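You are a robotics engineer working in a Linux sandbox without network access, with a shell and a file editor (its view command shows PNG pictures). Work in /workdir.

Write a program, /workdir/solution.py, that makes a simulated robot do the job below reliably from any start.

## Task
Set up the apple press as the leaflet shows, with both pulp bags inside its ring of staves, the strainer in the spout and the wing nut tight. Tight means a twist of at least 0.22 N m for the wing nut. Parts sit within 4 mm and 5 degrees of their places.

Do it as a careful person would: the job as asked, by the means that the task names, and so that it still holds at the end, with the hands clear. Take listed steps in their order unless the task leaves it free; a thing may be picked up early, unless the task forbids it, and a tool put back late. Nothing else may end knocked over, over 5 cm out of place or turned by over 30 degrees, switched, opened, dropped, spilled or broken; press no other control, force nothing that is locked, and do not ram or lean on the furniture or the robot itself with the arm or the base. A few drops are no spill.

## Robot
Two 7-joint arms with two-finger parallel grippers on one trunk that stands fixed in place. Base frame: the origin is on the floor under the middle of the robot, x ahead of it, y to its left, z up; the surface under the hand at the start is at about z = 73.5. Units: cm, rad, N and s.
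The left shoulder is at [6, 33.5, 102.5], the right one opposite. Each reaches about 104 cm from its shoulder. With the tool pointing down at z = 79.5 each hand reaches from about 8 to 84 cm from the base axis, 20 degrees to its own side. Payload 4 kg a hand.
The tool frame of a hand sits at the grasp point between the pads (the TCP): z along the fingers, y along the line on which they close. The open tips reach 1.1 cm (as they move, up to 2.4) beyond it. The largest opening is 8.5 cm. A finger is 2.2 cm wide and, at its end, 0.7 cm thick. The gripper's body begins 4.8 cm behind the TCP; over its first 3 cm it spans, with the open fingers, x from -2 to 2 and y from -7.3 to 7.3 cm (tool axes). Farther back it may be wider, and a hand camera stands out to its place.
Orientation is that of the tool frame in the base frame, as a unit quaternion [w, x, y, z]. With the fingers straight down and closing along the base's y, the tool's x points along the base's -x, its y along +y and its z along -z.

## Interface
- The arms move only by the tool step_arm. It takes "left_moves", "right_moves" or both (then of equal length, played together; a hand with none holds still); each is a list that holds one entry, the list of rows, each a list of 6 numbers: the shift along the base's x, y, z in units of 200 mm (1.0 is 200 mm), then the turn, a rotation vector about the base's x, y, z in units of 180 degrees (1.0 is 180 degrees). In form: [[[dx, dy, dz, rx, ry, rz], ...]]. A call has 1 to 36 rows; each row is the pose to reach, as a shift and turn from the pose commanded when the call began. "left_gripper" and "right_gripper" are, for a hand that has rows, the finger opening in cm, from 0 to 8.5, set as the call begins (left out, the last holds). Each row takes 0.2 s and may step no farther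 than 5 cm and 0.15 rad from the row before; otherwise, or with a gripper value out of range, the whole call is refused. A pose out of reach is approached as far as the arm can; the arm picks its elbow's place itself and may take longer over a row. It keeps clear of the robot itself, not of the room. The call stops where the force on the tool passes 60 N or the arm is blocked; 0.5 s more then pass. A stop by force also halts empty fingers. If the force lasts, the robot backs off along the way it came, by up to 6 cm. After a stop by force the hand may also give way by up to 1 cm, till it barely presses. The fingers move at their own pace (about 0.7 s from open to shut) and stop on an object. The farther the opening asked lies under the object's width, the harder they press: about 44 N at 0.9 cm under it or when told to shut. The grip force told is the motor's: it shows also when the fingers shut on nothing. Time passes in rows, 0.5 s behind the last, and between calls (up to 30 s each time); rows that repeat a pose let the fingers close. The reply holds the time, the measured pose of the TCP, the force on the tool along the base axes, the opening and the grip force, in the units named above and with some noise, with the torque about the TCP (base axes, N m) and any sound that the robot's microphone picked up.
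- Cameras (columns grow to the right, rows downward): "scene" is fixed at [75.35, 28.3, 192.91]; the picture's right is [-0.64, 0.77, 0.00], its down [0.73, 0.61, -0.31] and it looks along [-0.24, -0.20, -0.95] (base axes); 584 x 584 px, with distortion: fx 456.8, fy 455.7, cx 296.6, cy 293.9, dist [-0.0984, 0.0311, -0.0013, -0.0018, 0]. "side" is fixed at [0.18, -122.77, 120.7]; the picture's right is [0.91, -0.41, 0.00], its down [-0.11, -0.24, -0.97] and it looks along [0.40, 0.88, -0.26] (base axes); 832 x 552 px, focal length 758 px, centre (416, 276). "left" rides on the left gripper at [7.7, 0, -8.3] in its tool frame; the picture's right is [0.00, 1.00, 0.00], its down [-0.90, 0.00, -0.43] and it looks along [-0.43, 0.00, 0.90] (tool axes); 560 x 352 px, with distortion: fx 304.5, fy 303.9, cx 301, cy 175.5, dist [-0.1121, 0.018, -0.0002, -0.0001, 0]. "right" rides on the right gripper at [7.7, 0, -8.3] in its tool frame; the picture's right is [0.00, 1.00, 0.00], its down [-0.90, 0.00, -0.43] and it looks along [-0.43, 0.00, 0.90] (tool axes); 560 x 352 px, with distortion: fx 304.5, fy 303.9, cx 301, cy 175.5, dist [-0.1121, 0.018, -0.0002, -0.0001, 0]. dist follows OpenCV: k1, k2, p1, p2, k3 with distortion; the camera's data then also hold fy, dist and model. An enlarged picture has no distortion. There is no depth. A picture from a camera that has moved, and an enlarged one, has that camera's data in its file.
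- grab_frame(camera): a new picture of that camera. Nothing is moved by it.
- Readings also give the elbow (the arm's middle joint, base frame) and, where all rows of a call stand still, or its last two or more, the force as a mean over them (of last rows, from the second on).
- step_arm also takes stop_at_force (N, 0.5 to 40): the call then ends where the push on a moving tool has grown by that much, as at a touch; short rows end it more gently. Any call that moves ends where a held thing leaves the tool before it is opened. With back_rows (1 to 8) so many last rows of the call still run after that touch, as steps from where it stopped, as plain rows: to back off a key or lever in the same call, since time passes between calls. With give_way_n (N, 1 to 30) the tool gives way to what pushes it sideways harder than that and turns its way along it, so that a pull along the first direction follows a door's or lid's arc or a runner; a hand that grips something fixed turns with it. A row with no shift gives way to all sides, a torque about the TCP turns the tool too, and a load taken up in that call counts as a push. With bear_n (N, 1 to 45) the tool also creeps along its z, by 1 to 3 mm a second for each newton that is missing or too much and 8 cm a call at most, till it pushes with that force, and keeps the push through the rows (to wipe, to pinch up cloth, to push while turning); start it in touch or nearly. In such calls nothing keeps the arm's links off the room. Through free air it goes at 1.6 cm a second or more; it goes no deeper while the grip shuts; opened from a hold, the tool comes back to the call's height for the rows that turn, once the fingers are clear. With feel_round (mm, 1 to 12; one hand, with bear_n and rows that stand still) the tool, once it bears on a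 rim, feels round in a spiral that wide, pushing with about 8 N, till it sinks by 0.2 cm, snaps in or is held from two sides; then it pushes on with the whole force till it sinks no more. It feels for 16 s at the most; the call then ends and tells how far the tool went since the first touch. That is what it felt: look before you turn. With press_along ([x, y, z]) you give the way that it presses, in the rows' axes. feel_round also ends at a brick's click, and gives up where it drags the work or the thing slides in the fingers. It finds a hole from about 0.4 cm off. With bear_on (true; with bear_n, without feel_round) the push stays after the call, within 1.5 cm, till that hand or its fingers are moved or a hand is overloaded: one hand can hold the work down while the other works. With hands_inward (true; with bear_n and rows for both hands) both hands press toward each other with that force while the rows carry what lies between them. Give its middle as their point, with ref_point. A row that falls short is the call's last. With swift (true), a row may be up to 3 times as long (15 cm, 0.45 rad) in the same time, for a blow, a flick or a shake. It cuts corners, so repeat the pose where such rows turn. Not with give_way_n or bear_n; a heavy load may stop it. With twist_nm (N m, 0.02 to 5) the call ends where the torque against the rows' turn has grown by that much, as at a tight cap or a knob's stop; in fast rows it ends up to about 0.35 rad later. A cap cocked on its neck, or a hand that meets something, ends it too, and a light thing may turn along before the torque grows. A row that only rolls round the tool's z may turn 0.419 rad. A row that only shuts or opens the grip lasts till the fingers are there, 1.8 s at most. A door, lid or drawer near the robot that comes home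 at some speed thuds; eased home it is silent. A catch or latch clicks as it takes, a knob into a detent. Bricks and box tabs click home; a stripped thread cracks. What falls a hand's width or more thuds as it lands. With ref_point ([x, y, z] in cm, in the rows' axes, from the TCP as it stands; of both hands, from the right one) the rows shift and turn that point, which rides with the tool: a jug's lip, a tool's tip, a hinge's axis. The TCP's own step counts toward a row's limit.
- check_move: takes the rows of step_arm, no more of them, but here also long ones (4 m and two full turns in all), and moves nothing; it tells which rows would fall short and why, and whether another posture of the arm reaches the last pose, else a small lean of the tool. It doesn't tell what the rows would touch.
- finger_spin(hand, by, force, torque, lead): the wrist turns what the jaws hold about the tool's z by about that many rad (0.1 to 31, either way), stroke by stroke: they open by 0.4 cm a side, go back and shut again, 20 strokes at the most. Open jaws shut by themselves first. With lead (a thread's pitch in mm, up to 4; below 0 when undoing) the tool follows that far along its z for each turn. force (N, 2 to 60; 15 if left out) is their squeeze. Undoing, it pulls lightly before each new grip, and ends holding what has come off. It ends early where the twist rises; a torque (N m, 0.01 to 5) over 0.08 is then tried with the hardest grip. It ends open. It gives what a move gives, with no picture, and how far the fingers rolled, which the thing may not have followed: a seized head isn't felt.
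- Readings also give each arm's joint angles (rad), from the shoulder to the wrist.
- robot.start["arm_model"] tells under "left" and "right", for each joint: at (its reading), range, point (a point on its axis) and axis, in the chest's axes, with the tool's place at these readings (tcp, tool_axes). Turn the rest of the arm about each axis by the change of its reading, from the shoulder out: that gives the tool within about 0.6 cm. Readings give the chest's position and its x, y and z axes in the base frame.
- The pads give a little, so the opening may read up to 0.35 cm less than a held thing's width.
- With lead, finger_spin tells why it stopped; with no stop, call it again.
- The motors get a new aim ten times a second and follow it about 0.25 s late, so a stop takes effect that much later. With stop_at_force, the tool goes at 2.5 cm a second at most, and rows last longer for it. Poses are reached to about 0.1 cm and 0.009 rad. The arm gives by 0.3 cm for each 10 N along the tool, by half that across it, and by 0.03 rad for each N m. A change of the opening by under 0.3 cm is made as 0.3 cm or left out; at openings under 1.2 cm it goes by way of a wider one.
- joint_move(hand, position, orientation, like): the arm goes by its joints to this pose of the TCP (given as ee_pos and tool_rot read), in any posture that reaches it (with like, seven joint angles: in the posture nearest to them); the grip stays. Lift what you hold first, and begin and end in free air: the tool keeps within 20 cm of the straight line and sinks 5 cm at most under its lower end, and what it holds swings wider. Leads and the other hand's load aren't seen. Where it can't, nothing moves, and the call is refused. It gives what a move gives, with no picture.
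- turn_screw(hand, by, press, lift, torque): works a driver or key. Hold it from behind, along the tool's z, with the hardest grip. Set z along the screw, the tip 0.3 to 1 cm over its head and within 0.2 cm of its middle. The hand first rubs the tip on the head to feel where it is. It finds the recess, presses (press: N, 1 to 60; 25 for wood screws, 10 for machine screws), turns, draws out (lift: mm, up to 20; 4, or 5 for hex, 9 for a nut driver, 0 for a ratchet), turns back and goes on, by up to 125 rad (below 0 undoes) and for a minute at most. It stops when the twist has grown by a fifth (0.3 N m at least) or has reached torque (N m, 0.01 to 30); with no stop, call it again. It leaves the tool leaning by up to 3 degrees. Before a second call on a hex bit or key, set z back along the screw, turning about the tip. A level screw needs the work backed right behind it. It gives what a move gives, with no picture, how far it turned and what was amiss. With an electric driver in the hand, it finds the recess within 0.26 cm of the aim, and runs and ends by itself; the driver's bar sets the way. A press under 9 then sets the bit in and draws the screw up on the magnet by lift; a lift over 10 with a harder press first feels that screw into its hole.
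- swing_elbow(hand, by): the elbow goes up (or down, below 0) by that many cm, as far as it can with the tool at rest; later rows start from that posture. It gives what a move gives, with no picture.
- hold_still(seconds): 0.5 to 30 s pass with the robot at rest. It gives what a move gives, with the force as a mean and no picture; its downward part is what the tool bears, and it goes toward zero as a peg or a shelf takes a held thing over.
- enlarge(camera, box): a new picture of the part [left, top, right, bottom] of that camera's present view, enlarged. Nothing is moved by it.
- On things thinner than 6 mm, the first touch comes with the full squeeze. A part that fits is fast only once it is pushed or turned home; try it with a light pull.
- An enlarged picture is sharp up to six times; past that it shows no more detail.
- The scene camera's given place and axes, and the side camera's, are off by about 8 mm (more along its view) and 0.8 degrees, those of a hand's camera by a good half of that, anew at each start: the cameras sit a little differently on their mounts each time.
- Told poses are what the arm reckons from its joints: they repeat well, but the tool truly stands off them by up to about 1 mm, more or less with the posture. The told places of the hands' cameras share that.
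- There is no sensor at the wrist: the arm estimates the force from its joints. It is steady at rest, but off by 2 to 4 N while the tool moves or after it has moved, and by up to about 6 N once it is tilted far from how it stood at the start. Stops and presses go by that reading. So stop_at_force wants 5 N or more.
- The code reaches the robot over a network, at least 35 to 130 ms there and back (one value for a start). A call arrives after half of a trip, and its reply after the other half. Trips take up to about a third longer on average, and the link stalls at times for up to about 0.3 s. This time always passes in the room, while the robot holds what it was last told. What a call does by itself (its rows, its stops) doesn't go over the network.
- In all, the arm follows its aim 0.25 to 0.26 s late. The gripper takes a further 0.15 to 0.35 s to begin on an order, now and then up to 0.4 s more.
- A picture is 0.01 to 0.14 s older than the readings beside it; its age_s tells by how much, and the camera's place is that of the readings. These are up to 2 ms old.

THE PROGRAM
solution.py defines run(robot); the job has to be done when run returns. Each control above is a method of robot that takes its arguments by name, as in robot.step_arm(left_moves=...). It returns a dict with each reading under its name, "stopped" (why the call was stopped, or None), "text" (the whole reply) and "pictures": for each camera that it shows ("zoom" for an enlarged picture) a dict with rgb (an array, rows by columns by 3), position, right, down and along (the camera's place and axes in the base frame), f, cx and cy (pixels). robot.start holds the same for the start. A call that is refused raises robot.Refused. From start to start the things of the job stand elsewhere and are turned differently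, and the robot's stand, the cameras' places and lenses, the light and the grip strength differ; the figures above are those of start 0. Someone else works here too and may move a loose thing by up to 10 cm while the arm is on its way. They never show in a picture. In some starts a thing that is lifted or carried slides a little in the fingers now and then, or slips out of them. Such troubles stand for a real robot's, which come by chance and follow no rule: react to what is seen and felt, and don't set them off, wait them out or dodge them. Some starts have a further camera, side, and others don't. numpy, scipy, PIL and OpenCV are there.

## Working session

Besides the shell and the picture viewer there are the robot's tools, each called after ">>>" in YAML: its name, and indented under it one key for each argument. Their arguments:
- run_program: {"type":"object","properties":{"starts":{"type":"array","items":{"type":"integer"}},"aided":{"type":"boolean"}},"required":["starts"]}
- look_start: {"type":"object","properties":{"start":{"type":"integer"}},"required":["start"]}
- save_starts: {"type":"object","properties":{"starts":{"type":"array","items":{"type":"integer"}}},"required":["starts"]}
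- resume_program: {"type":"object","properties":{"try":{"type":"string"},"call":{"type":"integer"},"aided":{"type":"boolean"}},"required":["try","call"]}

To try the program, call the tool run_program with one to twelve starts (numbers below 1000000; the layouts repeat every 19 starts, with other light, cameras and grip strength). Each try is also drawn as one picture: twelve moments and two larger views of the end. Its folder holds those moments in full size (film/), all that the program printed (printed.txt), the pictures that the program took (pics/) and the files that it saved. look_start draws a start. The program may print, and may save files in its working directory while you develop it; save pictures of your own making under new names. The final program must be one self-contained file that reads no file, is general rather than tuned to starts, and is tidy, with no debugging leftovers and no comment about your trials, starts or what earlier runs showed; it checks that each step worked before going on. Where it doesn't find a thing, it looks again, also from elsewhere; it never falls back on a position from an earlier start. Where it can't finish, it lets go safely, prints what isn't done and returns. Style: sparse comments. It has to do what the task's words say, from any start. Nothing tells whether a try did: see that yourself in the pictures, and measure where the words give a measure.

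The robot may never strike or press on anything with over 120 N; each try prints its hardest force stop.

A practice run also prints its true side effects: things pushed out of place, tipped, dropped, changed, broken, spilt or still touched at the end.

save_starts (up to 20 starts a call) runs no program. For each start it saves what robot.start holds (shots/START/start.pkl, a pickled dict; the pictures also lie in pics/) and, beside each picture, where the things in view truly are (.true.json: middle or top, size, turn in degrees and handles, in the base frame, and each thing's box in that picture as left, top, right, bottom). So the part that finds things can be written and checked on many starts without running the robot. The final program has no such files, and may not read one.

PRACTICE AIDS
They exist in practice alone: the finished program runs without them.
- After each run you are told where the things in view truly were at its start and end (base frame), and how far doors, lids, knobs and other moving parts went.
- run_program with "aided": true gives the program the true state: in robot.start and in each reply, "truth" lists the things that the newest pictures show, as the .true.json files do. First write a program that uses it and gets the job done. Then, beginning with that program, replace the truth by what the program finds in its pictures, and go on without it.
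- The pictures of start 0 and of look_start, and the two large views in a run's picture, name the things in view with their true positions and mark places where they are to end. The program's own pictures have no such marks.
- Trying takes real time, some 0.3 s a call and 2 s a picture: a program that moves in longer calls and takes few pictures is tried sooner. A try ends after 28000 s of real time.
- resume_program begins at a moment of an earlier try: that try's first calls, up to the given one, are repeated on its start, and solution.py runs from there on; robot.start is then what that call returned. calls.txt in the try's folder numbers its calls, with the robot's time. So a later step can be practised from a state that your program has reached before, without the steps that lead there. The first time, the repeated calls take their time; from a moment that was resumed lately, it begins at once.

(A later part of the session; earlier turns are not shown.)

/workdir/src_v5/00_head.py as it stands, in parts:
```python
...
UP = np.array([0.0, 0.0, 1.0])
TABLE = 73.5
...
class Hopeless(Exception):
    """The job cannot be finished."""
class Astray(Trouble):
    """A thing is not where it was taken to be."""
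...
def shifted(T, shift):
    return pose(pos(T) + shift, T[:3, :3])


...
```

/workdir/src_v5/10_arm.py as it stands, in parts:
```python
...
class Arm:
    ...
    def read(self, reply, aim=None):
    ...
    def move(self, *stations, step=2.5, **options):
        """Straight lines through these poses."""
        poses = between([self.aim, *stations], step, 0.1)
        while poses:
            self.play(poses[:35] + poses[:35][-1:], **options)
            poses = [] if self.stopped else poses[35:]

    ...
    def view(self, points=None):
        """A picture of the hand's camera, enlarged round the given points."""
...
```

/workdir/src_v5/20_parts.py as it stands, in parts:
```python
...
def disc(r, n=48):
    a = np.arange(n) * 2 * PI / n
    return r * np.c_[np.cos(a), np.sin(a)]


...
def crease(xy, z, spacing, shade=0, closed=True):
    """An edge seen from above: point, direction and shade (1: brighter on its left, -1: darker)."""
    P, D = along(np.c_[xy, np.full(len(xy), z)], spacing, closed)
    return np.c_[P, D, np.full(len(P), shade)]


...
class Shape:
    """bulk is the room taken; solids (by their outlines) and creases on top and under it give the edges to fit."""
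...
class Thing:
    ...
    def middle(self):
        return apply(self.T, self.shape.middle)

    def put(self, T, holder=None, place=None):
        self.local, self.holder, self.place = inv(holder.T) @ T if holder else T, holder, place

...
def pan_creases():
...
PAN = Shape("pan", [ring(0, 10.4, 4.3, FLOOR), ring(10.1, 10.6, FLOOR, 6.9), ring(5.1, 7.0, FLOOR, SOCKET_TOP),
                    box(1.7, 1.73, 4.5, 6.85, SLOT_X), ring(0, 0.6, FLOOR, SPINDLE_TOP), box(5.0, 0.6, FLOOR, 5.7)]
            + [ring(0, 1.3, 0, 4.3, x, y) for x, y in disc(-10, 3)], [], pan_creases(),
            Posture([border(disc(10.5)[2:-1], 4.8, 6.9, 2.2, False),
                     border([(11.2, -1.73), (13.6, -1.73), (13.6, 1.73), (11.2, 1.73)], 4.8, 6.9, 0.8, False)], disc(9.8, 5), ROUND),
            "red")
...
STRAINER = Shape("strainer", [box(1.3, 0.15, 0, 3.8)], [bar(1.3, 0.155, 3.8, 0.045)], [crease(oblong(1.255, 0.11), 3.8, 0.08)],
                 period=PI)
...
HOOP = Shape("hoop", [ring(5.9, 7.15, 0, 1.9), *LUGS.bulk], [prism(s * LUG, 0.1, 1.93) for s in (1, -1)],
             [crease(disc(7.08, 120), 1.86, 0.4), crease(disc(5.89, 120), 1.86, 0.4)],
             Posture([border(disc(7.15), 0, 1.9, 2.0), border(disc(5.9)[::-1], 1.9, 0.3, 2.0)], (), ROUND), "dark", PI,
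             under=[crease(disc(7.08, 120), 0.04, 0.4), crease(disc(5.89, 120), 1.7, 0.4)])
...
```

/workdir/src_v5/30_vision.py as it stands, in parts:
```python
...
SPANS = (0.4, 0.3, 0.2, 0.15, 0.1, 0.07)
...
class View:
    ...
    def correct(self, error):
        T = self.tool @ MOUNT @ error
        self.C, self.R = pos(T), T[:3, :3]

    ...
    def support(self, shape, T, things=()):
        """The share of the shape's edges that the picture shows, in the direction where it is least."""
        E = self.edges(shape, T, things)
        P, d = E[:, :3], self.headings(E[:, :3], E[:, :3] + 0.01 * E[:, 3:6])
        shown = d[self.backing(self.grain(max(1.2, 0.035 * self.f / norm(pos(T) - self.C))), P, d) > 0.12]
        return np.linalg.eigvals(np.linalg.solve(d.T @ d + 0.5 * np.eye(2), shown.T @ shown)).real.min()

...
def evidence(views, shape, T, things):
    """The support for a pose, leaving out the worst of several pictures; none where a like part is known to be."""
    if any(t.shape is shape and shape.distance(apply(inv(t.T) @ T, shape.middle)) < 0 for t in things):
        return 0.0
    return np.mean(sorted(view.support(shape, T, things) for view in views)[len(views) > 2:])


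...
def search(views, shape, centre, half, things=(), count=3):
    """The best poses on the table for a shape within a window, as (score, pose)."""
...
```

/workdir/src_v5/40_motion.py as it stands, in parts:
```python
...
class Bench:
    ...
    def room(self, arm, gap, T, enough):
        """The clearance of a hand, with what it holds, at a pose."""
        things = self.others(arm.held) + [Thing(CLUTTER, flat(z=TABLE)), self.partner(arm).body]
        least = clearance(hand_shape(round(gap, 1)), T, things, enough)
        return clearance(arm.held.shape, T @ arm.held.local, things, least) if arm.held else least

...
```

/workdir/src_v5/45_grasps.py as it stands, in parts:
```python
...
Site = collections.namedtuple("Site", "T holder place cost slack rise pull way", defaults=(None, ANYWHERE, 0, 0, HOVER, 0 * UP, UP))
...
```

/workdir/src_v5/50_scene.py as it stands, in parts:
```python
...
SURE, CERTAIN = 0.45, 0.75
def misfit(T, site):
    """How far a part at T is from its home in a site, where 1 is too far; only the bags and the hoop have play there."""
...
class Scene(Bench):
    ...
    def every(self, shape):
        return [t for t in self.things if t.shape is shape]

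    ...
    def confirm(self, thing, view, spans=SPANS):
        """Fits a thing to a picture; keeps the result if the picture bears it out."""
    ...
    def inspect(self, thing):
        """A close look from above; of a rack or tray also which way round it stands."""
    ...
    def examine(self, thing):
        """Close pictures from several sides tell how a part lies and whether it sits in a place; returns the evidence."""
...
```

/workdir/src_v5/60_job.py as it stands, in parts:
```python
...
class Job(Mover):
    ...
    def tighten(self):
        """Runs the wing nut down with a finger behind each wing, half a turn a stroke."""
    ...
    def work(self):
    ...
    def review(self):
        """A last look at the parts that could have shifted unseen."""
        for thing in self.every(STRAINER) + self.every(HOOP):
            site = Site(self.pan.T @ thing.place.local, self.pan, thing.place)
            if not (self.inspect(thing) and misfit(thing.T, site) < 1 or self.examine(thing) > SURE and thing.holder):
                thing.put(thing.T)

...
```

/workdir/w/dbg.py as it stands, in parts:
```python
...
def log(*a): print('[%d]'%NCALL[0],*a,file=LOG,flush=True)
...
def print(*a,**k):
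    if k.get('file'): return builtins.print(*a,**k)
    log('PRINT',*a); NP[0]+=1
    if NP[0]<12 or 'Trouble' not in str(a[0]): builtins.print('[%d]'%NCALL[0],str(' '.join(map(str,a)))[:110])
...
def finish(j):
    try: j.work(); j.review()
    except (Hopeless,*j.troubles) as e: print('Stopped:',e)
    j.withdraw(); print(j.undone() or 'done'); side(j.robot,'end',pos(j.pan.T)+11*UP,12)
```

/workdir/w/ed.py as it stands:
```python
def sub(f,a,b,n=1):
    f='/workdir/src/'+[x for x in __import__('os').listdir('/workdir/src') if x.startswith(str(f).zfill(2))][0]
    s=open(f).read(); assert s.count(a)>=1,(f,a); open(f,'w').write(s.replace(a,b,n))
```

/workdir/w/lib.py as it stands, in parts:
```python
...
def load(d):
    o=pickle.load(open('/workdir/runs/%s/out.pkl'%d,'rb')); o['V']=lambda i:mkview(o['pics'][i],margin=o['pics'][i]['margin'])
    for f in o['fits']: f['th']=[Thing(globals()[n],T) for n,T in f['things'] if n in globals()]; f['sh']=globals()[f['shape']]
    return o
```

```bash
cd /workdir; for s in 82 84 88 89; do echo == $s; grep -A9 -m1 "LOWERED strainer" runs/033_start$s/log.txt | grep -E "fit|PLAN" | cut -c1-150; done; echo; grep -E "LOWERED pulp" runs/033_start81/log.txt; grep -E "fit pan" runs/033_start80/log.txt | head -3 | cut -c1-150; grep -E "fit pan" runs/023_start61/log.txt | head -3| cut -c1-150; cat w/lib.py w/p2.py; cat w/multi.py
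```

```text
== 82
[82] fit strainer pics [31] (65.43 4.98 78.50 y99.9 t0.0) moved [-0.05  0.39  0.  ] [0.   0.   3.53] sup 0.50
[82] fit strainer pics [31] (65.36 5.08 78.50 y100.7 t4.8) moved [-0.07  0.09  0.  ] [-1.23  0.14  0.75] sup 0.18
[82] fit pan pics [31] (53.56 3.25 73.50 y6.4 t0.0) moved [0. 0. 0.] [0. 0. 0.] sup 0.00
[82] PLAN pulp bag left cost 1.6 w 3.9 g 29 table (30.62 6.64 79.82 y34.9 t20.0) pull [0. 0.] -> pan (51.11 0.11 84.82 y-173.6 t20.0) slack 0
== 84
[82] fit strainer pics [31] (67.65 3.57 78.50 y89.8 t0.0) moved [-0.3   0.46  0.  ] [0.   0.   3.64] sup 0.48
[82] fit strainer pics [31] (67.56 3.50 78.50 y87.8 t4.1) moved [-0.09 -0.07 -0.  ] [-1.39  1.03 -2.04] sup 0.25
[82] fit pan pics [31] (55.97 3.92 73.50 y-3.8 t0.0) moved [0. 0. 0.] [0. 0. 0.] sup 0.00
[82] PLAN pulp bag right cost 2.4 w 3.9 g 42 table (39.04 42.67 79.74 y69.9 t28.0) pull [0. 0.] -> pan (52.83 1.27 84.74 y-3.8 t28.0) slack 0
== 88
[85] fit strainer pics [31] (68.85 0.80 78.50 y95.6 t0.0) moved [-0.04 -0.47  0.  ] [ 0.    0.   -2.65] sup 0.48
[85] fit strainer pics [31] (68.87 0.84 78.50 y95.1 t1.0) moved [0.02 0.04 0.  ] [ 1.   -0.29 -0.53] sup 0.51
[85] fit pan pics [31] (57.02 -0.45 73.50 y8.2 t0.0) moved [0. 0. 0.] [0. 0. 0.] sup -0.00
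[85] PLAN pulp bag left cost 1.9 w 3.9 g 29 table (42.35 50.06 79.82 y-23.9 t20.0) pull [0. 0.] -> pan (54.67 -3.67 84.82 y-171.8 t20.0) slack 0
== 89
[81] fit strainer pics [31] (77.33 13.67 78.50 y90.9 t0.0) moved [-0.26  0.4   0.  ] [0.  0.  3.2] sup 0.48
[81] fit strainer pics [31] (77.35 13.61 78.50 y91.6 t1.3) moved [ 0.02 -0.07  0.  ] [-1.26 -0.37  0.76] sup 0.44
[81] fit pan pics [31] (65.59 13.76 73.50 y-2.3 t0.0) moved [0. 0. 0.] [0. 0. 0.] sup 0.00
[81] PLAN pulp bag left cost 1.6 w 3.9 g 41 table (42.85 59.61 79.82 y-15.3 t20.0) pull [0. 0.] -> pan (62.70 11.02 84.82 y-2.3 t20.0) slack 0

[263] LOWERED pulp bag short 1.18 offset [0.03 0.04 0.  ]
[270] LOWERED pulp bag short 1.23 offset [0.02 0.04 0.  ]
[290] LOWERED pulp bag short 1.18 offset [0.01 0.04 0.  ]
[297] LOWERED pulp bag short 1.23 offset [0.05 0.05 0.  ]
[33] fit pan pics [9, 10, 11, 12, 13] (51.16 12.36 73.50 y-0.6 t0.0) moved [0.07 0.09 0.  ] [ 0.    0.   -0.63] sup 0.83
[45] fit pan pics [14, 15, 16, 17, 18] (51.11 12.40 73.50 y-0.6 t0.0) moved [-0.05  0.04  0.  ] [ 0.    0.   -0.01] sup 0.83
[75] fit pan pics [29] (51.24 12.42 73.50 y-0.6 t0.0) moved [0.11 0.04 0.  ] [ 0.    0.   -0.01] sup 0.49
[33] fit pan pics [9, 10, 11, 12, 13] (51.20 12.45 73.50 y179.2 t0.0) moved [-0.48  0.63  0.  ] [ 0.    0.   -0.02] sup 0.97
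[45] fit pan pics [14, 15, 16, 17, 18] (51.21 12.61 73.50 y179.2 t0.0) moved [0.01 0.15 0.  ] [ 0.    0.   -0.07] sup 0.96
[75] fit pan pics [29] (51.21 12.43 73.50 y179.2 t0.0) moved [ 0.  -0.1  0. ] [0.   0.   0.01] sup 0.98
import glob,pickle,time
for _f in sorted(glob.glob('/workdir/src/*.py')): exec(compile(open(_f).read(),_f,'exec'))
np.set_printoptions(precision=3,suppress=True,linewidth=170)
def mkview(p,err=np.eye(4),gap=8.5,margin=.6): return View(p if p['rgb'].ndim==3 else dict(p,rgb=cv2.imdecode(p['rgb'],1)),p['tp'],p.get('gap',gap),p.get('err',err),margin)
def draw(v,items,k=1,im=None):
    if im is None:
        im=v.rgb[:,:,::-1].copy(); im[v.blocked>0]=im[v.blocked>0]*.6+np.array([80,0,0])
        im=cv2.resize(im,None,fx=k,fy=k,interpolation=cv2.INTER_CUBIC)
    for sh,T in items:
        P=v.edges(sh,T)[:,:3] if (sh.solids or len(sh.creases)) else apply(T,sh.cloud)
        for p in (v.project(P)+.5)*k-.5: cv2.circle(im,(int(p[0]*16),int(p[1]*16)),14,(0,255,0),-1,cv2.LINE_AA,4)
    return im
def sheet(ims,n,out='/workdir/w/a.png'):
    h=max(i.shape[0] for i in ims); w=max(i.shape[1] for i in ims)
    T=np.zeros((h*((len(ims)+n-1)//n),w*n,3),np.uint8)
    for k,i in enumerate(ims): T[k//n*h:k//n*h+i.shape[0],k%n*w:k%n*w+i.shape[1]]=i
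    cv2.imwrite(out,T)
def fmt(T): return '(%.2f %.2f %.2f %.1f)'%(*pos(T),np.degrees(yaw_of(T)))
import os
if os.path.exists('/workdir/w/a.png'): os.remove('/workdir/w/a.png')
def load(d):
    o=pickle.load(open('/workdir/runs/%s/out.pkl'%d,'rb')); o['V']=lambda i:mkview(o['pics'][i],margin=o['pics'][i]['margin'])
    for f in o['fits']: f['th']=[Thing(globals()[n],T) for n,T in f['things'] if n in globals()]; f['sh']=globals()[f['shape']]
    return o
from lib import *
import sys
exec(open('/workdir/w/dbg.py').read().replace("open('log.txt','w')","open('/tmp/log.txt','w')"))
def job_from(run,markname='stock'):
    o=pickle.load(open(glob.glob('/workdir/runs/%s/out.pkl'%run)[0],'rb')); n,st=o['extra']['marks'][markname]
    class R:
        start=pickle.load(open('/workdir/shots/0/start.pkl','rb')); Refused=KeyError
    R.start['arm_model']=st['model']
    j=Job(R)
    if 'lost' in st: load_state(j,st); return j
    for nm,loc,h in st['things']:
        if h is None: j.add(globals()[nm],loc)
    j.pan=j.things[0]; j.outline=cv2.convexHull(np.array([t.T[:2, 3] for t in j.others()], np.float32))
    return j
def lean(T): return 180-np.degrees(tilt_of(T))
def step(j,shape,quiet=False):
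    t=time.time(); p=j.plan_next(shape,j.sites(shape,PAN)); t1=time.time(); a=p.arm
    a.gap=p.grasp.width; a.T=a.aim=shifted(p.start.T@p.grasp.tool,p.start.pull+5*UP); a.q=a.solve(a.T)[0]; a.held=p.thing; p.thing.holder=a; p.thing.place=None; p.thing.local=inv(p.grasp.tool)
    try: up,down,q=j.route(a,raised(p.goal.T,p.goal.rise+p.goal.slack)@p.grasp.tool,a.gap); lev=up[-1][2,3]
    except Trouble: lev=-1
    a.let_go().put(p.goal.T,p.goal.holder,p.goal.holder and p.goal.place)
    txt='%s %s c%.1f w%.1f lean %.0f>%.0f %s%s%s lev %.0f %.1fs'%(shape.name[:5],a.side[0],p.cost,p.grasp.width,lean(p.start.T@p.grasp.tool),lean(p.goal.T@p.grasp.tool),where(p.goal),' slack' if p.goal.slack else '',' pull' if p.start.pull.any() else '',lev,t1-t)
    return p,txt
if __name__=='__main__':
  for r in sys.argv[1:]:
    j=job_from(r)
    for shape in ORDER:
        for _ in j.sites(shape,PAN): builtins.print(step(j,shape)[1])
import sys
from lib import *
ims=[]
for a in sys.argv[1:]:
    d,idx=a.split(':'); o=pickle.load(open(glob.glob('/workdir/runs/%s*/out.pkl'%d)[0] if '_' in d else d,'rb'))
    for i in map(int,idx.split(',')):
        p=o['pics'][i]; v=mkview(p,margin=p['margin']); im=v.rgb[:,:,::-1].copy()
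        for k,f in enumerate([f for f in o['fits'] if i in f['pics']][-3:]):
            for u in f['uv'][f['pics'].index(i)]: cv2.circle(im,(int(u[0]*16),int(u[1]*16)),12,[(0,255,0),(255,255,0),(255,0,255)][k],-1,cv2.LINE_AA,4)
        cv2.putText(im,'%s %d c%d'%(d,i,p['call']),(3,14),0,.5,(0,255,255),1); ims.append(im)
sheet(ims,3 if len(ims)!=4 else 2)
```

```bash
cd /workdir/w; cat > s20.py <<'E'
import re,glob,collections,numpy as np
S=collections.defaultdict(list); A=collections.defaultdict(list); B=collections.defaultdict(list)
for f in sorted(glob.glob('../runs/02[2-9]_*/log.txt')+glob.glob('../runs/03[0-2]_*/log.txt')+glob.glob('../runs/033_start87/log.txt')):
    L=open(f).read().split('\n'); plan=''
    for i,l in enumerate(L):
        if ' PLAN ' in l:
            plan=l
            name=re.search(r'PLAN (.*?) (left|right)',l).group(1)
            for m in L[i+1:i+25]:
                if 'fit '+name in m and 'pics' in m:
                    c=m.split()[0]; B[name].append((max(float(x.split()[-1]) for x in L[i+1:i+28] if x.startswith(c+' fit '+name)),f[8:19],c)); break
                if 'PLAN' in m: break
        m=re.search(r'LOWERED (.*) short (\S+)',l)
        if m:
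            to=re.search(r'-> (\w+)',plan).group(1) if plan else '?'
            stopped=not L[i-1].rstrip().endswith(']')
            S[m.group(1),to,plan.split()[-1] if plan else '',stopped].append(float(m.group(2)))
            for k in L[i+1:i+5]:
                if 'fit '+m.group(1) in k and 'gripper' in L[i+1]:
                    A[m.group(1),to].append((float(k.split()[-1]),f[8:19],k.split()[0])); break
for k,v in sorted(S.items()): print(k,len(v),np.round(np.percentile(v,[0,5,50,95,100]),2))
print('after set down')
for k,v in sorted(A.items()): v.sort(); print(k,len(v),np.round(np.percentile([x[0] for x in v],[5,20,50]),2),v[:4])
print('before take')
for k,v in sorted(B.items()): v.sort(); print(k,len(v),np.round(np.percentile([x[0] for x in v],[5,20,50]),2),[x for x in v if x[0]>.4][:4])
E
python s20.py; grep -n "tries = " ../src_v3/30_vision.py ../src_v4/30_vision.py
```

```text
('block', 'pan', '0', False) 16 [-0.07 -0.06  0.01  0.03  0.03]
('hoop', 'pan', '0', False) 45 [-0.03  0.01  1.12  1.7   1.73]
('plate', 'pan', '0', False) 16 [-0.06 -0.05  0.    0.04  0.05]
('pulp bag', 'pan', '0', False) 60 [-0.06 -0.02  0.14  0.76  1.19]
('pulp bag', 'table', '0', False) 30 [-0.28 -0.25 -0.08  0.04  0.05]
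('stave', 'pan', '0', False) 256 [-0.14 -0.04  0.03  6.15  6.93]
('stave', 'rack', '0', False) 16 [-0.05 -0.04  0.02  0.61  1.9 ]
('strainer', 'pan', '0', False) 25 [-0.05 -0.03  0.02  0.31  2.15]
('strainer', 'pan', '0.8', False) 1 [-0.74 -0.74 -0.74 -0.74 -0.74]
('washer', 'pan', '0.45', False) 16 [-0.5  -0.49 -0.42 -0.3  -0.26]
('wing nut', 'pan', '0', False) 23 [-0.05 -0.04  0.07  0.4   0.68]
('wing nut', 'table', '0', False) 1 [0.19 0.19 0.19 0.19 0.19]
after set down
('block', 'pan') 16 [0.76 0.82 0.85] [(0.73, '033_start87', '[406]'), (0.77, '023_start68', '[382]'), (0.77, '026_start79', '[484]'), (0.82, '026_start74', '[524]')]
('hoop', 'pan') 21 [0.65 0.75 0.84] [(0.62, '026_start70', '[673]'), (0.65, '026_start70', '[514]'), (0.65, '026_start70', '[605]'), (0.75, '023_start65', '[345]')]
('plate', 'pan') 16 [0.79 0.85 0.89] [(0.76, '023_start66', '[372]'), (0.8, '023_start62', '[366]'), (0.83, '023_start67', '[381]'), (0.85, '023_start61', '[356]')]
('pulp bag', 'pan') 58 [0.73 0.87 0.94] [(0.62, '026_start70', '[139]'), (0.62, '028_start77', '[168]'), (0.69, '023_start63', '[120]'), (0.74, '023_start60', '[115]')]
('pulp bag', 'table') 29 [0.02 0.04 0.1 ] [(0.01, '022_start56', '[352]'), (0.02, '022_start53', '[299]'), (0.02, '022_start56', '[297]'), (0.02, '023_start64', '[194]')]
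('stave', 'pan') 234 [0.66 0.78 0.88] [(0.01, '022_start52', '[215]'), (0.56, '022_start59', '[421]'), (0.56, '023_start68', '[289]'), (0.58, '023_start68', '[235]')]
('stave', 'rack') 15 [0.78 0.81 0.9 ] [(0.75, '026_start72', '[477]'), (0.79, '026_start72', '[627]'), (0.79, '026_start72', '[778]'), (0.81, '026_start72', '[552]')]
('strainer', 'pan') 25 [0.78 0.85 0.94] [(0.71, '027_start78', '[110]'), (0.78, '026_start71', '[82]'), (0.79, '022_start57', '[97]'), (0.84, '023_start67', '[80]')]
('washer', 'pan') 16 [0.97 0.98 0.98] [(0.97, '023_start61', '[389]'), (0.97, '026_start74', '[540]'), (0.98, '023_start60', '[396]'), (0.98, '023_start66', '[409]')]
('wing nut', 'pan') 21 [0.71 0.84 0.91] [(0.66, '023_start65', '[778]'), (0.71, '023_start66', '[432]'), (0.76, '023_start65', '[562]'), (0.79, '023_start65', '[601]')]
('wing nut', 'table') 1 [0.68 0.68 0.68] [(0.68, '026_start75', '[589]')]
before take
block 25 [0.89 0.97 0.99] [(0.89, '026_start79', '[447]'), (0.91, '026_start79', '[421]'), (0.95, '026_start75', '[518]'), (0.96, '023_start60', '[368]')]
hoop 31 [0.62 0.68 0.72] [(0.61, '033_start87', '[358]'), (0.64, '026_start70', '[530]'), (0.65, '026_start70', '[555]'), (0.66, '026_start70', '[622]')]
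plate 22 [0.92 0.93 0.95] [(0.92, '026_start72', '[972]'), (0.92, '026_start79', '[404]'), (0.93, '026_start74', '[440]'), (0.93, '026_start79', '[379]')]
pulp bag 132 [0.74 0.91 0.94] [(0.65, '022_start50', '[81]'), (0.65, '023_start62', '[110]'), (0.66, '022_start55', '[107]'), (0.68, '026_start74', '[84]')]
stave 284 [0.71 0.78 0.87] [(0.54, '026_start71', '[569]'), (0.56, '022_start52', '[295]'), (0.58, '023_start68', '[223]'), (0.66, '023_start61', '[155]')]
strainer 39 [0.43 0.62 0.93] [(0.44, '022_start58', '[114]'), (0.44, '022_start58', '[136]'), (0.44, '022_start58', '[185]'), (0.44, '022_start58', '[92]')]
washer 16 [0.98 1.   1.  ] [(0.97, '023_start65', '[413]'), (0.98, '026_start79', '[489]'), (0.99, '033_start87', '[411]'), (1.0, '023_start60', '[385]')]
wing nut 35 [0.53 0.84 0.92] [(0.47, '023_start65', '[758]'), (0.53, '023_start65', '[800]'), (0.53, '023_start66', '[454]'), (0.65, '023_start65', '[543]')]
../src_v3/30_vision.py:252:            tries = yaw + turn * np.arange(-2, 3) if posture.period else np.zeros(1)
../src_v3/30_vision.py:254:                tries = np.arange(0, 2 * PI, turn)
../src_v4/30_vision.py:252:            tries = yaw + turn * np.arange(-2, 3) if len(posture.yaws) > 1 else np.zeros(1)
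../src_v4/30_vision.py:254:                tries = np.arange(0, 2 * PI, turn)
```

```bash
cd /workdir; for d in runs/023_* runs/026_* runs/029* runs/033_start8[24789]; do echo -n "${d:5} hoop: "; grep "LOWERED hoop" $d/log.txt | awk '{printf "%s ",$5}'; echo -n " | bag: "; grep "LOWERED pulp" $d/log.txt | awk '{printf "%s ",$6}' | cut -c1-70; echo; done | grep -v '^$'; grep -E "^\[(18[0-9]|19[0-9])\]" runs/023_start64/log.txt | grep -vE "step|join" | cut -c1-170 | head -20
```

```text
023_start60 hoop: 0.05  | bag: 0.02 0.10 
023_start61 hoop: 0.06  | bag: 0.24 0.16 
023_start62 hoop: 0.04  | bag: 0.05 0.12 
023_start63 hoop: -0.03  | bag: -0.01 0.10 
023_start64 hoop:  | bag: 0.15 -0.10 -0.06 -0.05 -0.12 
023_start65 hoop: 0.04  | bag: 0.29 0.26 
023_start66 hoop: 0.05  | bag: 0.27 0.40 
023_start67 hoop: 0.06  | bag: 0.01 0.29 
023_start68 hoop: 0.06  | bag: 0.11 0.14 
023_start69 hoop: 0.07  | bag: 0.14 0.03 
026_start70 hoop: 1.67 1.64 1.66 1.64 1.68 1.65 0.02 1.67 1.64 1.68 1.66 1.71 1.61 0.01 1.18 1.13 1.05 1.20 1.12 1.14 0.16 1.68 1.63 1.64 1.70 1.66 1.73 0.01  | bag: 0.31 0.03 
026_start71 hoop: 0.07  | bag: 0.06 0.38 
026_start72 hoop: 0.12  | bag: 0.74 1.19 0.24 0.18 
026_start73 hoop:  | bag: 
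026_start74 hoop: 0.14  | bag: 0.02 0.15 
026_start75 hoop: 0.06  | bag: -0.06 1.05 1.08 0.06 
026_start76 hoop: 0.06  | bag: 0.12 0.11 
026_start77 hoop:  | bag: 0.14 
026_start78 hoop:  | bag: 
026_start79 hoop: 0.09  | bag: 0.08 0.01 
029_start70 hoop: 0.41  | bag: 
033_start82 hoop: 0.04  | bag: -0.06 -0.02 -0.08 0.36 
033_start84 hoop: 0.08  | bag: 0.06 0.24 
033_start87 hoop: 0.10  | bag: 0.03 0.38 0.18 
033_start88 hoop: 0.00  | bag: -0.03 0.21 
033_start89 hoop: -0.02  | bag: 0.30 0.19 
[180] fit pulp bag pics [55] (52.09 -2.02 75.50 y88.6 t90.0) moved [ 0.03 -0.06  0.  ] [ 0.    0.   -1.35] sup 0.97
[188] fit pulp bag pics [56] (56.08 39.06 85.65 y-0.2 t29.1) moved [ 0.03 -0.06 -0.03] [-0.    0.03 -0.22] sup 0.87
[188] fit pulp bag pics [56] (56.08 39.06 85.66 y-0.2 t29.1) moved [ 0.03 -0.06 -0.03] [-0.    0.03 -0.22] sup 0.87
[188] fit pulp bag pics [56] (56.08 39.06 85.65 y-0.2 t29.1) moved [ 0.03 -0.06 -0.03] [-0.    0.05 -0.21] sup 0.87
[188] fit pulp bag pics [56] (56.21 39.14 85.70 y2.2 t29.1) moved [0.16 0.03 0.01] [ 0.   -0.57  2.13] sup 0.71
[188] HOLD pulp bag pic 56 [0.97 0.87 0.87 0.71] (dz-0.03 x0.02 p0.2 y-0.2) 
[191] LOWERED pulp bag short -0.06 offset [0. 0. 0.]
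[194] fit pulp bag pics [57] (55.96 39.14 80.69 y0.6 t29.0) moved [-0.04  0.05  0.  ] [-0.    0.    0.57] sup 0.02
[199] fit pulp bag pics [58] (56.00 39.09 80.69 y0.0 t29.0) moved [0. 0. 0.] [0. 0. 0.] sup 0.00
[199] PRINT Trouble: the pulp bag did not stay in its place
[199] MARK l199
[199] LOCATE pulp bag (56.00 39.09 80.69 y0.0 t29.0)
```

```bash
cd /workdir/w; cat > /tmp/e.py <<'E'
from ed import sub
sub(30,"if len(posture.yaws) > 1 else np.zeros(1)","if shape.period else np.zeros(1)")
sub(20,'''    out += [crease(disc(10.6, 180)[6:-5], 6.88, 0.6, 0, False), crease(disc(10.09, 180)[6:-5], 6.88, 0.6, -1, False)]
    for s in (1, -1):
''','''    return out + [crease(disc(10.6, 180)[6:-5], 6.88, 0.6, 0, False), crease(disc(10.09, 180)[6:-5], 6.88, 0.6, -1, False)]


def spout_creases():
    out = []
    for s in (1, -1):
''')
sub(20,"[], pan_creases(),","[], pan_creases() + spout_creases(),")
sub(20,'SPINDLE = Shape("spindle"','SPOUT = Shape("spout", PAN.bulk[3:4], [], spout_creases())\nSPINDLE = Shape("spindle"')
sub(50,"arm.calibrated = min(view.support(PAN, T) for view in views) > SURE","arm.calibrated = min(view.support(PAN, T) for view in views) > SURE and evidence(views, SPOUT, T, ()) > SURE")
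sub(50,"def confirm(self, thing, view, spans=SPANS):","def confirm(self, thing, view, spans=SPANS, need=SURE):")
sub(50,'''        if support > SURE:
            thing.move(T)
        return support > SURE''','''        if support > need:
            thing.move(T)
        return support > need''')
sub(60,"if not (self.confirm(thing, view) or self.inspect(thing)):","if not (self.confirm(thing, view, need=0.6) or self.inspect(thing)):")
sub(60,'''            if short < min(0.6, 0.45 * depth) or attempt > 0 and (short < depth - 0.9 or anyhow):
                break''','''            borne, home = short > -0.55 - site.slack, short < min(0.6, 0.45 * depth) or attempt > 0 and short < depth - 0.9
            if borne and home or attempt > 0 and anyhow:
                break''')
E
PYTHONPATH=. python /tmp/e.py; cat > s21.py <<'E'
from lib import *
for d in sorted(glob.glob('../runs/033_*')+glob.glob('../runs/023_*')+glob.glob('../runs/026_*')):
    o=load(d[8:]); r=[]
    for f in o['fits']:
        if f['shape']=='PAN' and len(f['pics'])==5:
            vs=[o['V'](i) for i in f['pics']]
            st=list(o['extra']['marks'].values())[0][1]
            side='left' if len(r)%2==0 else 'right'
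            for v in vs: v.correct(st['err'][side])
            r.append('%.2f (%.2f)'%(evidence(vs,SPOUT,f['T'],()),min(v.support(PAN,f['T']) for v in vs)))
    print(d[8:],r)
E
python s21.py
```

```text
023_start60 ['0.97 (0.95)', '0.85 (0.93)']
023_start61 ['0.92 (0.96)', '0.91 (0.94)']
023_start62 ['0.93 (0.95)', '0.90 (0.94)']
023_start63 ['0.93 (0.94)', '0.94 (0.93)']
023_start64 ['0.93 (0.94)', '0.92 (0.94)']
023_start65 ['0.95 (0.95)', '0.94 (0.93)']
023_start66 ['0.95 (0.95)', '0.97 (0.96)']
023_start67 ['0.97 (0.95)', '0.93 (0.94)']
023_start68 ['0.87 (0.94)', '0.88 (0.95)']
023_start69 ['0.96 (0.93)', '0.96 (0.95)']
026_start70 ['0.95 (0.93)', '0.88 (0.92)']
026_start71 ['0.96 (0.95)', '0.92 (0.93)']
026_start72 ['0.98 (0.94)', '0.88 (0.91)']
026_start73 ['0.96 (0.95)', '0.88 (0.92)']
026_start74 ['0.85 (0.93)', '0.88 (0.92)']
026_start75 ['0.95 (0.94)', '0.92 (0.90)']
026_start76 ['0.94 (0.95)', '0.91 (0.94)']
026_start77 ['0.93 (0.94)', '0.93 (0.93)']
026_start78 ['0.96 (0.96)', '0.92 (0.91)']
026_start79 ['0.95 (0.94)', '0.93 (0.90)']
033_start80 ['0.00 (0.82)', '0.00 (0.80)']
033_start81 ['0.00 (0.86)', '0.00 (0.82)']
033_start82 ['0.00 (0.84)', '0.11 (0.81)']
033_start83 ['0.00 (0.81)', '0.00 (0.80)']
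033_start84 ['0.00 (0.87)', '0.09 (0.83)']
033_start85 ['0.00 (0.46)', '0.00 (0.31)', '0.00 (0.28)']
033_start86 ['0.00 (0.81)', '0.00 (0.83)']
033_start87 ['0.85 (0.93)', '0.84 (0.89)']
033_start88 ['0.00 (0.82)', '0.00 (0.82)']
033_start89 ['0.00 (0.83)', '0.02 (0.83)']
```

```bash
cd /workdir; grep -E "LOCATED|PRINT|stop_at_force': 10" runs/033_start86/log.txt | cut -c1-200 | head -16; echo; grep -E "LOCATED|PRINT|stop_at_force': 10|PLAN" runs/033_start81/log.txt | cut -c1-200 | head -18; echo;  grep -B14 -A3 "plate was missed" runs/033_start84/log.txt | cut -c1-170; grep "LOCATED" runs/033_start84/log.txt
```

```text
[79]   step l 30 {'stop_at_force': 10} t196 [63.91  8.43 82.8 ] g 2.6 F [-1.1  0.2  0.3] M [ 0.1  -0.12  0.19] q [ 0.3  0.9 -0.3  1.3  0.4  0.9 -0.6]  
[85] PRINT Trouble: the strainer did not stay in its place
[103] LOCATED strainer (64.56 14.12 74.80 y-157.1 t90.0) [64.47 12.22 74.8 ] table
[107]   step l 7 {'stop_at_force': 10} t302 [65.2  12.44 76.44] g 0.0 F [ 1.3  2.3 -1.2] M [-0.64  0.28  0.02] q [-0.4  1.3 -0.9  1.3  0.3  0.8  2.5]  
[108] PRINT Trouble: the strainer had to be pushed free
[126] LOCATED strainer (65.89 9.90 73.65 y-4.1 t90.0) [66.02 11.79 73.65] table
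[130]   step l 9 {'stop_at_force': 10} t394 [69.14 10.11 76.25] g 0.0 F [-1.5  1.8  0.4] M [-0.39 -0.21  0.26] q [-0.2  1.3 -0.7  1.1 -0.1  0.9  2.4]  
[131] PRINT Trouble: the strainer had to be pushed free
[149] LOCATED strainer (66.07 9.72 73.65 y-4.2 t90.0) [66.21 11.61 73.65] table
[153]   step l 9 {'stop_at_force': 10} t486 [69.38  9.94 76.26] g 0.0 F [-1.3  1.  -0.4] M [-0.4  -0.06  0.31] q [-0.2  1.3 -0.7  1.1 -0.1  0.9  2.4]  
[154] PRINT Trouble: the strainer had to be pushed free
[172] LOCATED strainer (66.20 9.59 73.65 y-4.3 t90.0) [66.34 11.48 73.65] table
[176]   step l 9 {'stop_at_force': 10} t577 [69.47  9.83 76.22] g 0.0 F [-0.8  0.5 -1.9] M [-0.37  0.04  0.3 ] q [-0.2  1.3 -0.7  1.  -0.1  0.9  2.4]  
[177] PRINT Trouble: the strainer had to be pushed free
[195] LOCATED strainer (66.32 9.49 73.65 y-4.5 t90.0) [66.46 11.38 73.65] table
[199]   step l 8 {'stop_at_force': 10} t670 [68.56  8.48 76.26] g 0.0 F [-0.8  2.   0.9] M [-0.26  0.03  0.23] q [ 0.1  1.1 -0.4  1.   0.   0.9  2.4]  

[66] PLAN strainer right cost 0.7 w 2.6 g 2 tray (28.74 30.97 78.85 y-9.1 t10.0) pull [0. 0.] -> pan (57.36 14.35 83.45 y4.7 t10.0) slack 0
[83]   step r 30 {'stop_at_force': 10} t205 [57.33 14.32 82.72] g 2.59 F [-0.9 -0.5  3.1] M [ 0.15 -0.1   0.06] q [ 0.7  1.1 -0.3  0.9  0.5  1.1 -0.9]  
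[89] PRINT Trouble: the strainer did not stay in its place
[118] LOCATED strainer (58.19 8.31 74.80 y-15.3 t90.0) [58.01 10.2  74.8 ] table
[126]   step l 7 {'stop_at_force': 10} t359 [59.47 10.47 76.51] g 0.0 F [-1.2 -0.9  0.6] M [ 0.1  -0.09 -0.01] q [ 0.6  1.2  0.3  0.8 -0.2  1.5 -2.7]  
[127] PRINT Trouble: the strainer had to be pushed free
[146] LOCATED strainer (59.44 12.37 73.65 y5.4 t90.0) [59.62 10.48 73.65] table
[151]   step l 10 {'stop_at_force': 10} t448 [64.55 14.67 76.37] g 0.0 F [-1.9 -2.1  3.4] M [ 0.25 -0.44 -0.05] q [ 0.2  1.3 -0.9  0.9  1.1  1.5  3. ]  
[152] PRINT Trouble: the strainer had to be pushed free
[169] LOCATED strainer (64.40 17.48 73.65 y-171.6 t90.0) [64.68 15.6  73.65] table
[173]   step l 10 {'stop_at_force': 10} t531 [71.92 17.56 76.16] g 0.0 F [-1.3  0.1  4.5] M [-0.11 -0.04  0.07] q [ 0.1  1.2 -0.4  0.8  0.4  1.2  2.5]  
[174] PRINT Trouble: the strainer had to be pushed free
[192] LOCATED strainer (72.96 19.88 73.65 y9.7 t90.0) [73.28 18.01 73.65] table
[192] PLAN strainer left cost 8.3 w 2.6 g 29 table (73.40 17.32 75.86 y99.7 t0.0) pull [0. 0.] -> air (65.00 2.21 91.10 y90.0 t90.0) slack 0
[204] PLAN strainer right cost 1.5 w 0.3 g 12 air (64.69 0.00 93.47 y-0.0 t10.0) pull [0. 0.] -> tray (28.99 30.61 78.87 y80.9 t10.0) slack 0
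[229] PLAN strainer right cost 0.4 w 2.6 g 2 tray (28.67 31.01 78.85 y-9.2 t10.0) pull [0. 0.] -> pan (57.36 14.26 83.45 y4.7 t10.0) slack 0
[242]   step r 30 {'stop_at_force': 10} t711 [57.39 14.25 82.71] g 2.59 F [-2.1  0.9  1.4] M [-0.12 -0.3  -0.06] q [ 0.7  1.1 -0.3  0.9  0.4  1.1 -0.9]  
[248] PLAN pulp bag left cost 1.9 w 3.9 g 29 table (38.27 66.42 79.82 y-14.5 t20.0) pull [0. 0.] -> pan (43.17 10.24 84.82 y-175.3 t20.0) slack 0

[361] fit hoop pics [76] (56.09 3.84 87.90 y-93.9 t0.0) moved [ 0.11 -0.08  0.  ] [ 0.    0.   -0.05] sup 0.69
[361] fit hoop pics [76] (56.04 3.65 87.90 y-93.7 t3.1) moved [-0.05 -0.19  0.  ] [-1.67 -0.18  0.17] sup 0.74
[361] MARK c361
[361] PLAN plate left cost 1.1 w 3.2 g 0 table (54.87 41.61 77.83 y-150.0 t0.0) pull [0. 0.] -> pan (55.97 3.92 88.83 y176.2 t0.0) slack 0
[362]   step r 3  t933 [55.43 -4.35 97.6 ] g 2.4 F [-0.2  0.8  0.3] M [-0.07 -0.1   0.08] q [ 0.3  0.7 -0.4  1.1  0.2  1.4 -2.3]  
[363]   join r   t938 [ 50.61 -37.33 105.4 ] g 2.4 F [0.2 0.3 0.3] M [0.16 0.06 0.17] q [-0.8  0.5 -1.   1.4  0.3  1.4 -1. ]  
[364]   join r   t942 [ 30.01 -53.97 109.97] g 2.4 F [-0.5 -1.   0.6] M [ 0.17 -0.23  0.15] q [-1.9  0.4 -1.7  1.6  0.4  1.5  0.2]  
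[365]   step l 2 {'left_gripper': 4.6} t944 [ 30.04  53.98 110.06] g 4.64 F [-2.5  1.1  0.6] M [ 0.05 -0.33  0.02] q [-1.9  0.4 -1.7  1.6  0.4  1.5  0.3]  
[366]   join l   t951 [54.86 41.63 82.81] g 4.64 F [-1.3  1.2  0.6] M [-0.15 -0.01  0.18] q [-0.5  0.7 -0.5  1.6  0.4  0.9  2.5]  
[367] fit plate pics [77] (54.93 41.67 73.50 y30.0 t0.0) moved [0.06 0.07 0.  ] [0. 0. 0.] sup 0.95
[368]   step l 4 {'stop_at_force': 9} t954 [54.92 41.7  77.77] g 4.64 F [-1.6  1.4  0.5] M [-0.02 -0.13  0.1 ] q [-0.4  0.8 -0.4  1.7  0.4  0.8  2.4]  
[369]   step l 2 {'left_gripper': 1.7} t956 [54.92 41.7  77.78] g 1.68 F [-1.7  1.5  0.5] M [-0.04 -0.14  0.1 ] q [-0.4  0.8 -0.4  1.7  0.4  0.8  2.4]  
[370]   step l 2 {'left_gripper': 4.6} t957 [54.92 41.7  77.78] g 4.64 F [-1.7  1.5  0.5] M [-0.04 -0.15  0.1 ] q [-0.4  0.8 -0.4  1.7  0.4  0.8  2.4]  
[371]   step l 4  t958 [54.94 41.67 82.85] g 4.64 F [-1.4 -0.2  1. ] M [ 0.19 -0.1   0.04] q [-0.5  0.7 -0.5  1.6  0.4  0.9  2.5]  
[371] PRINT Trouble: the plate was missed
[371] MARK l371
[371] LOCATE plate (54.93 41.67 73.50 y30.0 t0.0)
[372]   step l 2 {'left_gripper': 8.5} t960 [54.94 41.67 82.84] g 8.52 F [-1.3 -0.2  1. ] M [ 0.18 -0.1   0.04] q [-0.5  0.7 -0.5  1.6  0.4  0.9  2.5]  
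[388] LOCATED plate (56.27 33.87 73.50 y154.9 t0.0) [56.27 33.87 75.2 ] table
```

```bash
cd /workdir/w; cat > /tmp/e.py <<'E'
from ed import sub
sub(60,"self.plan, self.failed, self.askew = None, collections.Counter(), collections.Counter()",
       "self.plan, self.failed, self.retries = None, collections.Counter(), collections.Counter()")
sub(60,'''            self.askew[thing] += 1
            if self.askew[thing] <''','''            self.retries[thing] += 1
            if self.retries[thing] <''')
sub(60,'''        touch, level = min(room(0 * UP), 0) - 0.15, min(0.25 * (thing.middle[2] - TABLE) + 0.08, 0.6)
''','''        touch = min(room(0 * UP), 0) - 0.15
        level = min(0.25 * (thing.middle[2] - TABLE) + 0.08, 0.6) - 0.06 * min(self.retries[thing], 2)
''')
sub(60,'''                    thing.move(shifted(thing.T, shift))
''','''                    thing.move(shifted(thing.T, shift))
                    self.retries[thing] += 1
''')
sub(60,"self.tight, self.troubles = False, (Trouble, robot.Refused)","self.tight, self.done, self.troubles = False, False, (Trouble, robot.Refused)")
sub(60,'''            else:
                self.tighten()

''','''            elif not self.tight:
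                self.tighten()
            else:
                self.review()

''')
sub(60,'''            if self.tight:
                return
        raise Hopeless("too much''','''            if self.done:
                return
        raise Hopeless("too much''')
old='''    def review(self):
        """A last look at the parts that could have shifted unseen."""
        for thing in self.every(STRAINER) + self.every(HOOP):
            site = Site(self.pan.T @ thing.place.local, self.pan, thing.place)
            if not (self.inspect(thing) and misfit(thing.T, site) < 1 or self.examine(thing) > SURE and thing.holder):
                thing.put(thing.T)

'''
sub(60,old,'')
sub(60,'''    def advance(self):''','''    def review(self):
        """A last look at the parts that could have shifted unseen."""
        for thing in self.every(STRAINER) + self.every(HOOP):
            site = Site(self.pan.T @ thing.place.local, self.pan, thing.place)
            if not (self.inspect(thing) and misfit(thing.T, site) < 1 or self.examine(thing) > SURE and thing.holder):
                raise Astray(thing, "has shifted")
        self.done = True

    def advance(self):''')
sub(60,'''        job.work()
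        job.review()
''','''        job.work()
''')
E
PYTHONPATH=. python /tmp/e.py; sed -i 's/try: j.work(); j.review()/try: j.work()/' dbg.py; grep -ln "review" *.py; cat e12.py d1.py e14.py; cat t6.py
```

```text
TRUTH=[None]
_ga=Tap.__getattr__
def ga(s,n):
    f=_ga(s,n)
    def call(**k):
        out=f(**k)
        if out.get('truth'): TRUTH[0]=out['truth']
        return out
    return call
Tap.__getattr__=ga
_loc2=Scene.locate
def loc2(self,t):
    try: _loc2(self,t)
    finally:
        if TRUTH[0]:
            c=sorted([np.array(x['centre']) for x in TRUTH[0] if t.shape.name in x['name']],key=lambda c:norm(c-t.middle))
            log('TRUTH',t.shape.name,c[0] if c else None,'err %.2f'%norm(c[0]-t.middle) if c else '')
Scene.locate=loc2
DROPPED=set(); RNG=[None]
_sd=Mover.set_down
def sd(j,a,grasp,site,shaken,anyhow=False):
    t=a.held; rng=RNG[0]
    if id(t) not in DROPPED:
        DROPPED.add(id(t))
        if rng.random()<CHANCE.get(t.shape,0):
            up,down,q=j.route(a,shifted(site.T,site.pull+(site.slack+site.rise)*UP)@inv(t.local),a.gap)
            if rng.random()<UPSHARE.get(t.shape,.6) and len(up)>1: path=between(up,2.,.1); f=rng.random()**1.2; kind='up'
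            else:
                if len(up)>1: a.move(*up[1:])
                path=between(list(a.arc(a.T,a.q,down[0],q)),3.,.12); f=rng.random()**1.5; kind='swing'
            k=int(f*(len(path)-1))
            for i in range(0,k,30): a.play(path[i:min(i+30,k)])
            a.held=None; a.play(path[k:k+3],grip=min(8.5,a.gap+1.)); a.held=t
            log('DROP',t.shape.name,kind,fmt(t.T)); raise Astray(a.let_go(),'dropped '+kind)
    _sd(j,a,grasp,site,shaken,anyhow)
Mover.set_down=sd
def droprun(j,until=None):
    RNG[0]=np.random.default_rng(int(abs(j.robot.start['left_ee_pos'][0]*1000+j.robot.start['right_ee_pos'][1]*100)))
    n=0; res=[]; cur=None
    for step in range(90):
        if j.outline is not None and not j.lost and until and until(j): break
        try:
            now=len(j.inside(j.pan)) if j.pan else 0
            n=n+1 if now==cur else 0; cur=now
            if n>14 and not(j.left.held or j.right.held): raise Hopeless('loop')
            j.advance()
        except j.troubles as e:
            log('PRINT Trouble:',e)
            if 'dropped' in str(e) or 'slipped' in str(e): res.append(e.thing.shape.name[:5]+('*' if 'slipped' in str(e) else ''))
            if isinstance(e,Astray) and e.thing not in j.lost: j.lost.append(e.thing)
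        except Hopeless as e:
            print('HOPELESS',e); n=0
            shape=next((s for s in ORDER if j.sites(s,PAN)),None)
            if shape is None or 'pan is not' in str(e): break
            bad=(j.lost+[t for t in j.every(shape) if not t.holder]+[t for t in j.every(shape) if t.holder is not j.pan])[0]
            if bad.shape not in ORDER: break
            site=j.sites(bad.shape,PAN)[0]
            if bad in j.lost: j.lost.remove(bad)
            else: j.things.append(Thing(Shape('junk',bad.shape.bulk),bad.T)); globals()['JUNK%d'%len(j.things)]=j.things[-1].shape
            bad.put(site.T,j.pan,site.place)
            if shape not in(STRAINER,STAVE): break
        if j.tight: break
    j.withdraw(); print('drops',' '.join(res),'seated',len(j.inside(j.pan)),'tight',j.tight); side(j.robot,'end',pos(j.pan.T)+11*UP,12)
CHANCE={BAG:.7,HOOP:.6,PLATE:.6,BLOCK:.9,NUT:1,WASHER:.3}; UPSHARE={}
def run(robot): guarded(lambda: droprun(Job(Tap(robot))))
def upto(j,n):
    n+=len([t for t in j.inside(j.pan) if t not in j.lost])
    for _ in range(12):
        if len(j.inside(j.pan))>=n and not j.lost: break
        try: j.advance()
        except j.troubles as e:
            print('Trouble:',e)
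            if isinstance(e,Astray) and e.thing not in j.lost: j.lost.append(e.thing)
    j.withdraw(); print(len(j.inside(j.pan)),'of',n); side(j.robot,'end',pos(j.pan.T)+11*UP,12,'scene')
def run(robot):
    blob,n=BLOBS[min(BLOBS,key=lambda t:abs(t-robot.start['time_s']))]
    guarded(lambda: upto(restore(robot,blob),n))
from p5 import *
exec(open('lib.py').read().split("if os.path")[1].split('\n',1)[1]) if 0 else 0
def case(r,m,sh):
    o=pickle.load(open('/workdir/runs/%s/out.pkl'%r,'rb')); n,st=o['extra']['marks'][m]
    j=job_from(r,m); f=[f for f in o['fits'] if f.get('free')][-4:]; f=max(f,key=lambda f:f['share'])
    t=j.lost.pop(); t.put(f['T']); return j,t
def picks(j,b):
  things=j.others(b); starts=starts_of(b,j.pan)
  for a in j.arms:
   for i,g in enumerate(GRASPS[b.shape]):
    c,s=best_site(a,g,g.before,starts,things,99)
    if s: P(a.side[0],i,g.width,'%.1f l%.0f'%(c,lean(s.T@g.tool)),end=' | ')
  P()
if __name__=='__main__':
  globals()['JUNK26']=STAVE; STAVE
  for r,m in (('026_start72','l1057'),('026_start74','l549')):
    j,t=case(r,m,NUT); picks(j,t); show(j,NUT)
```

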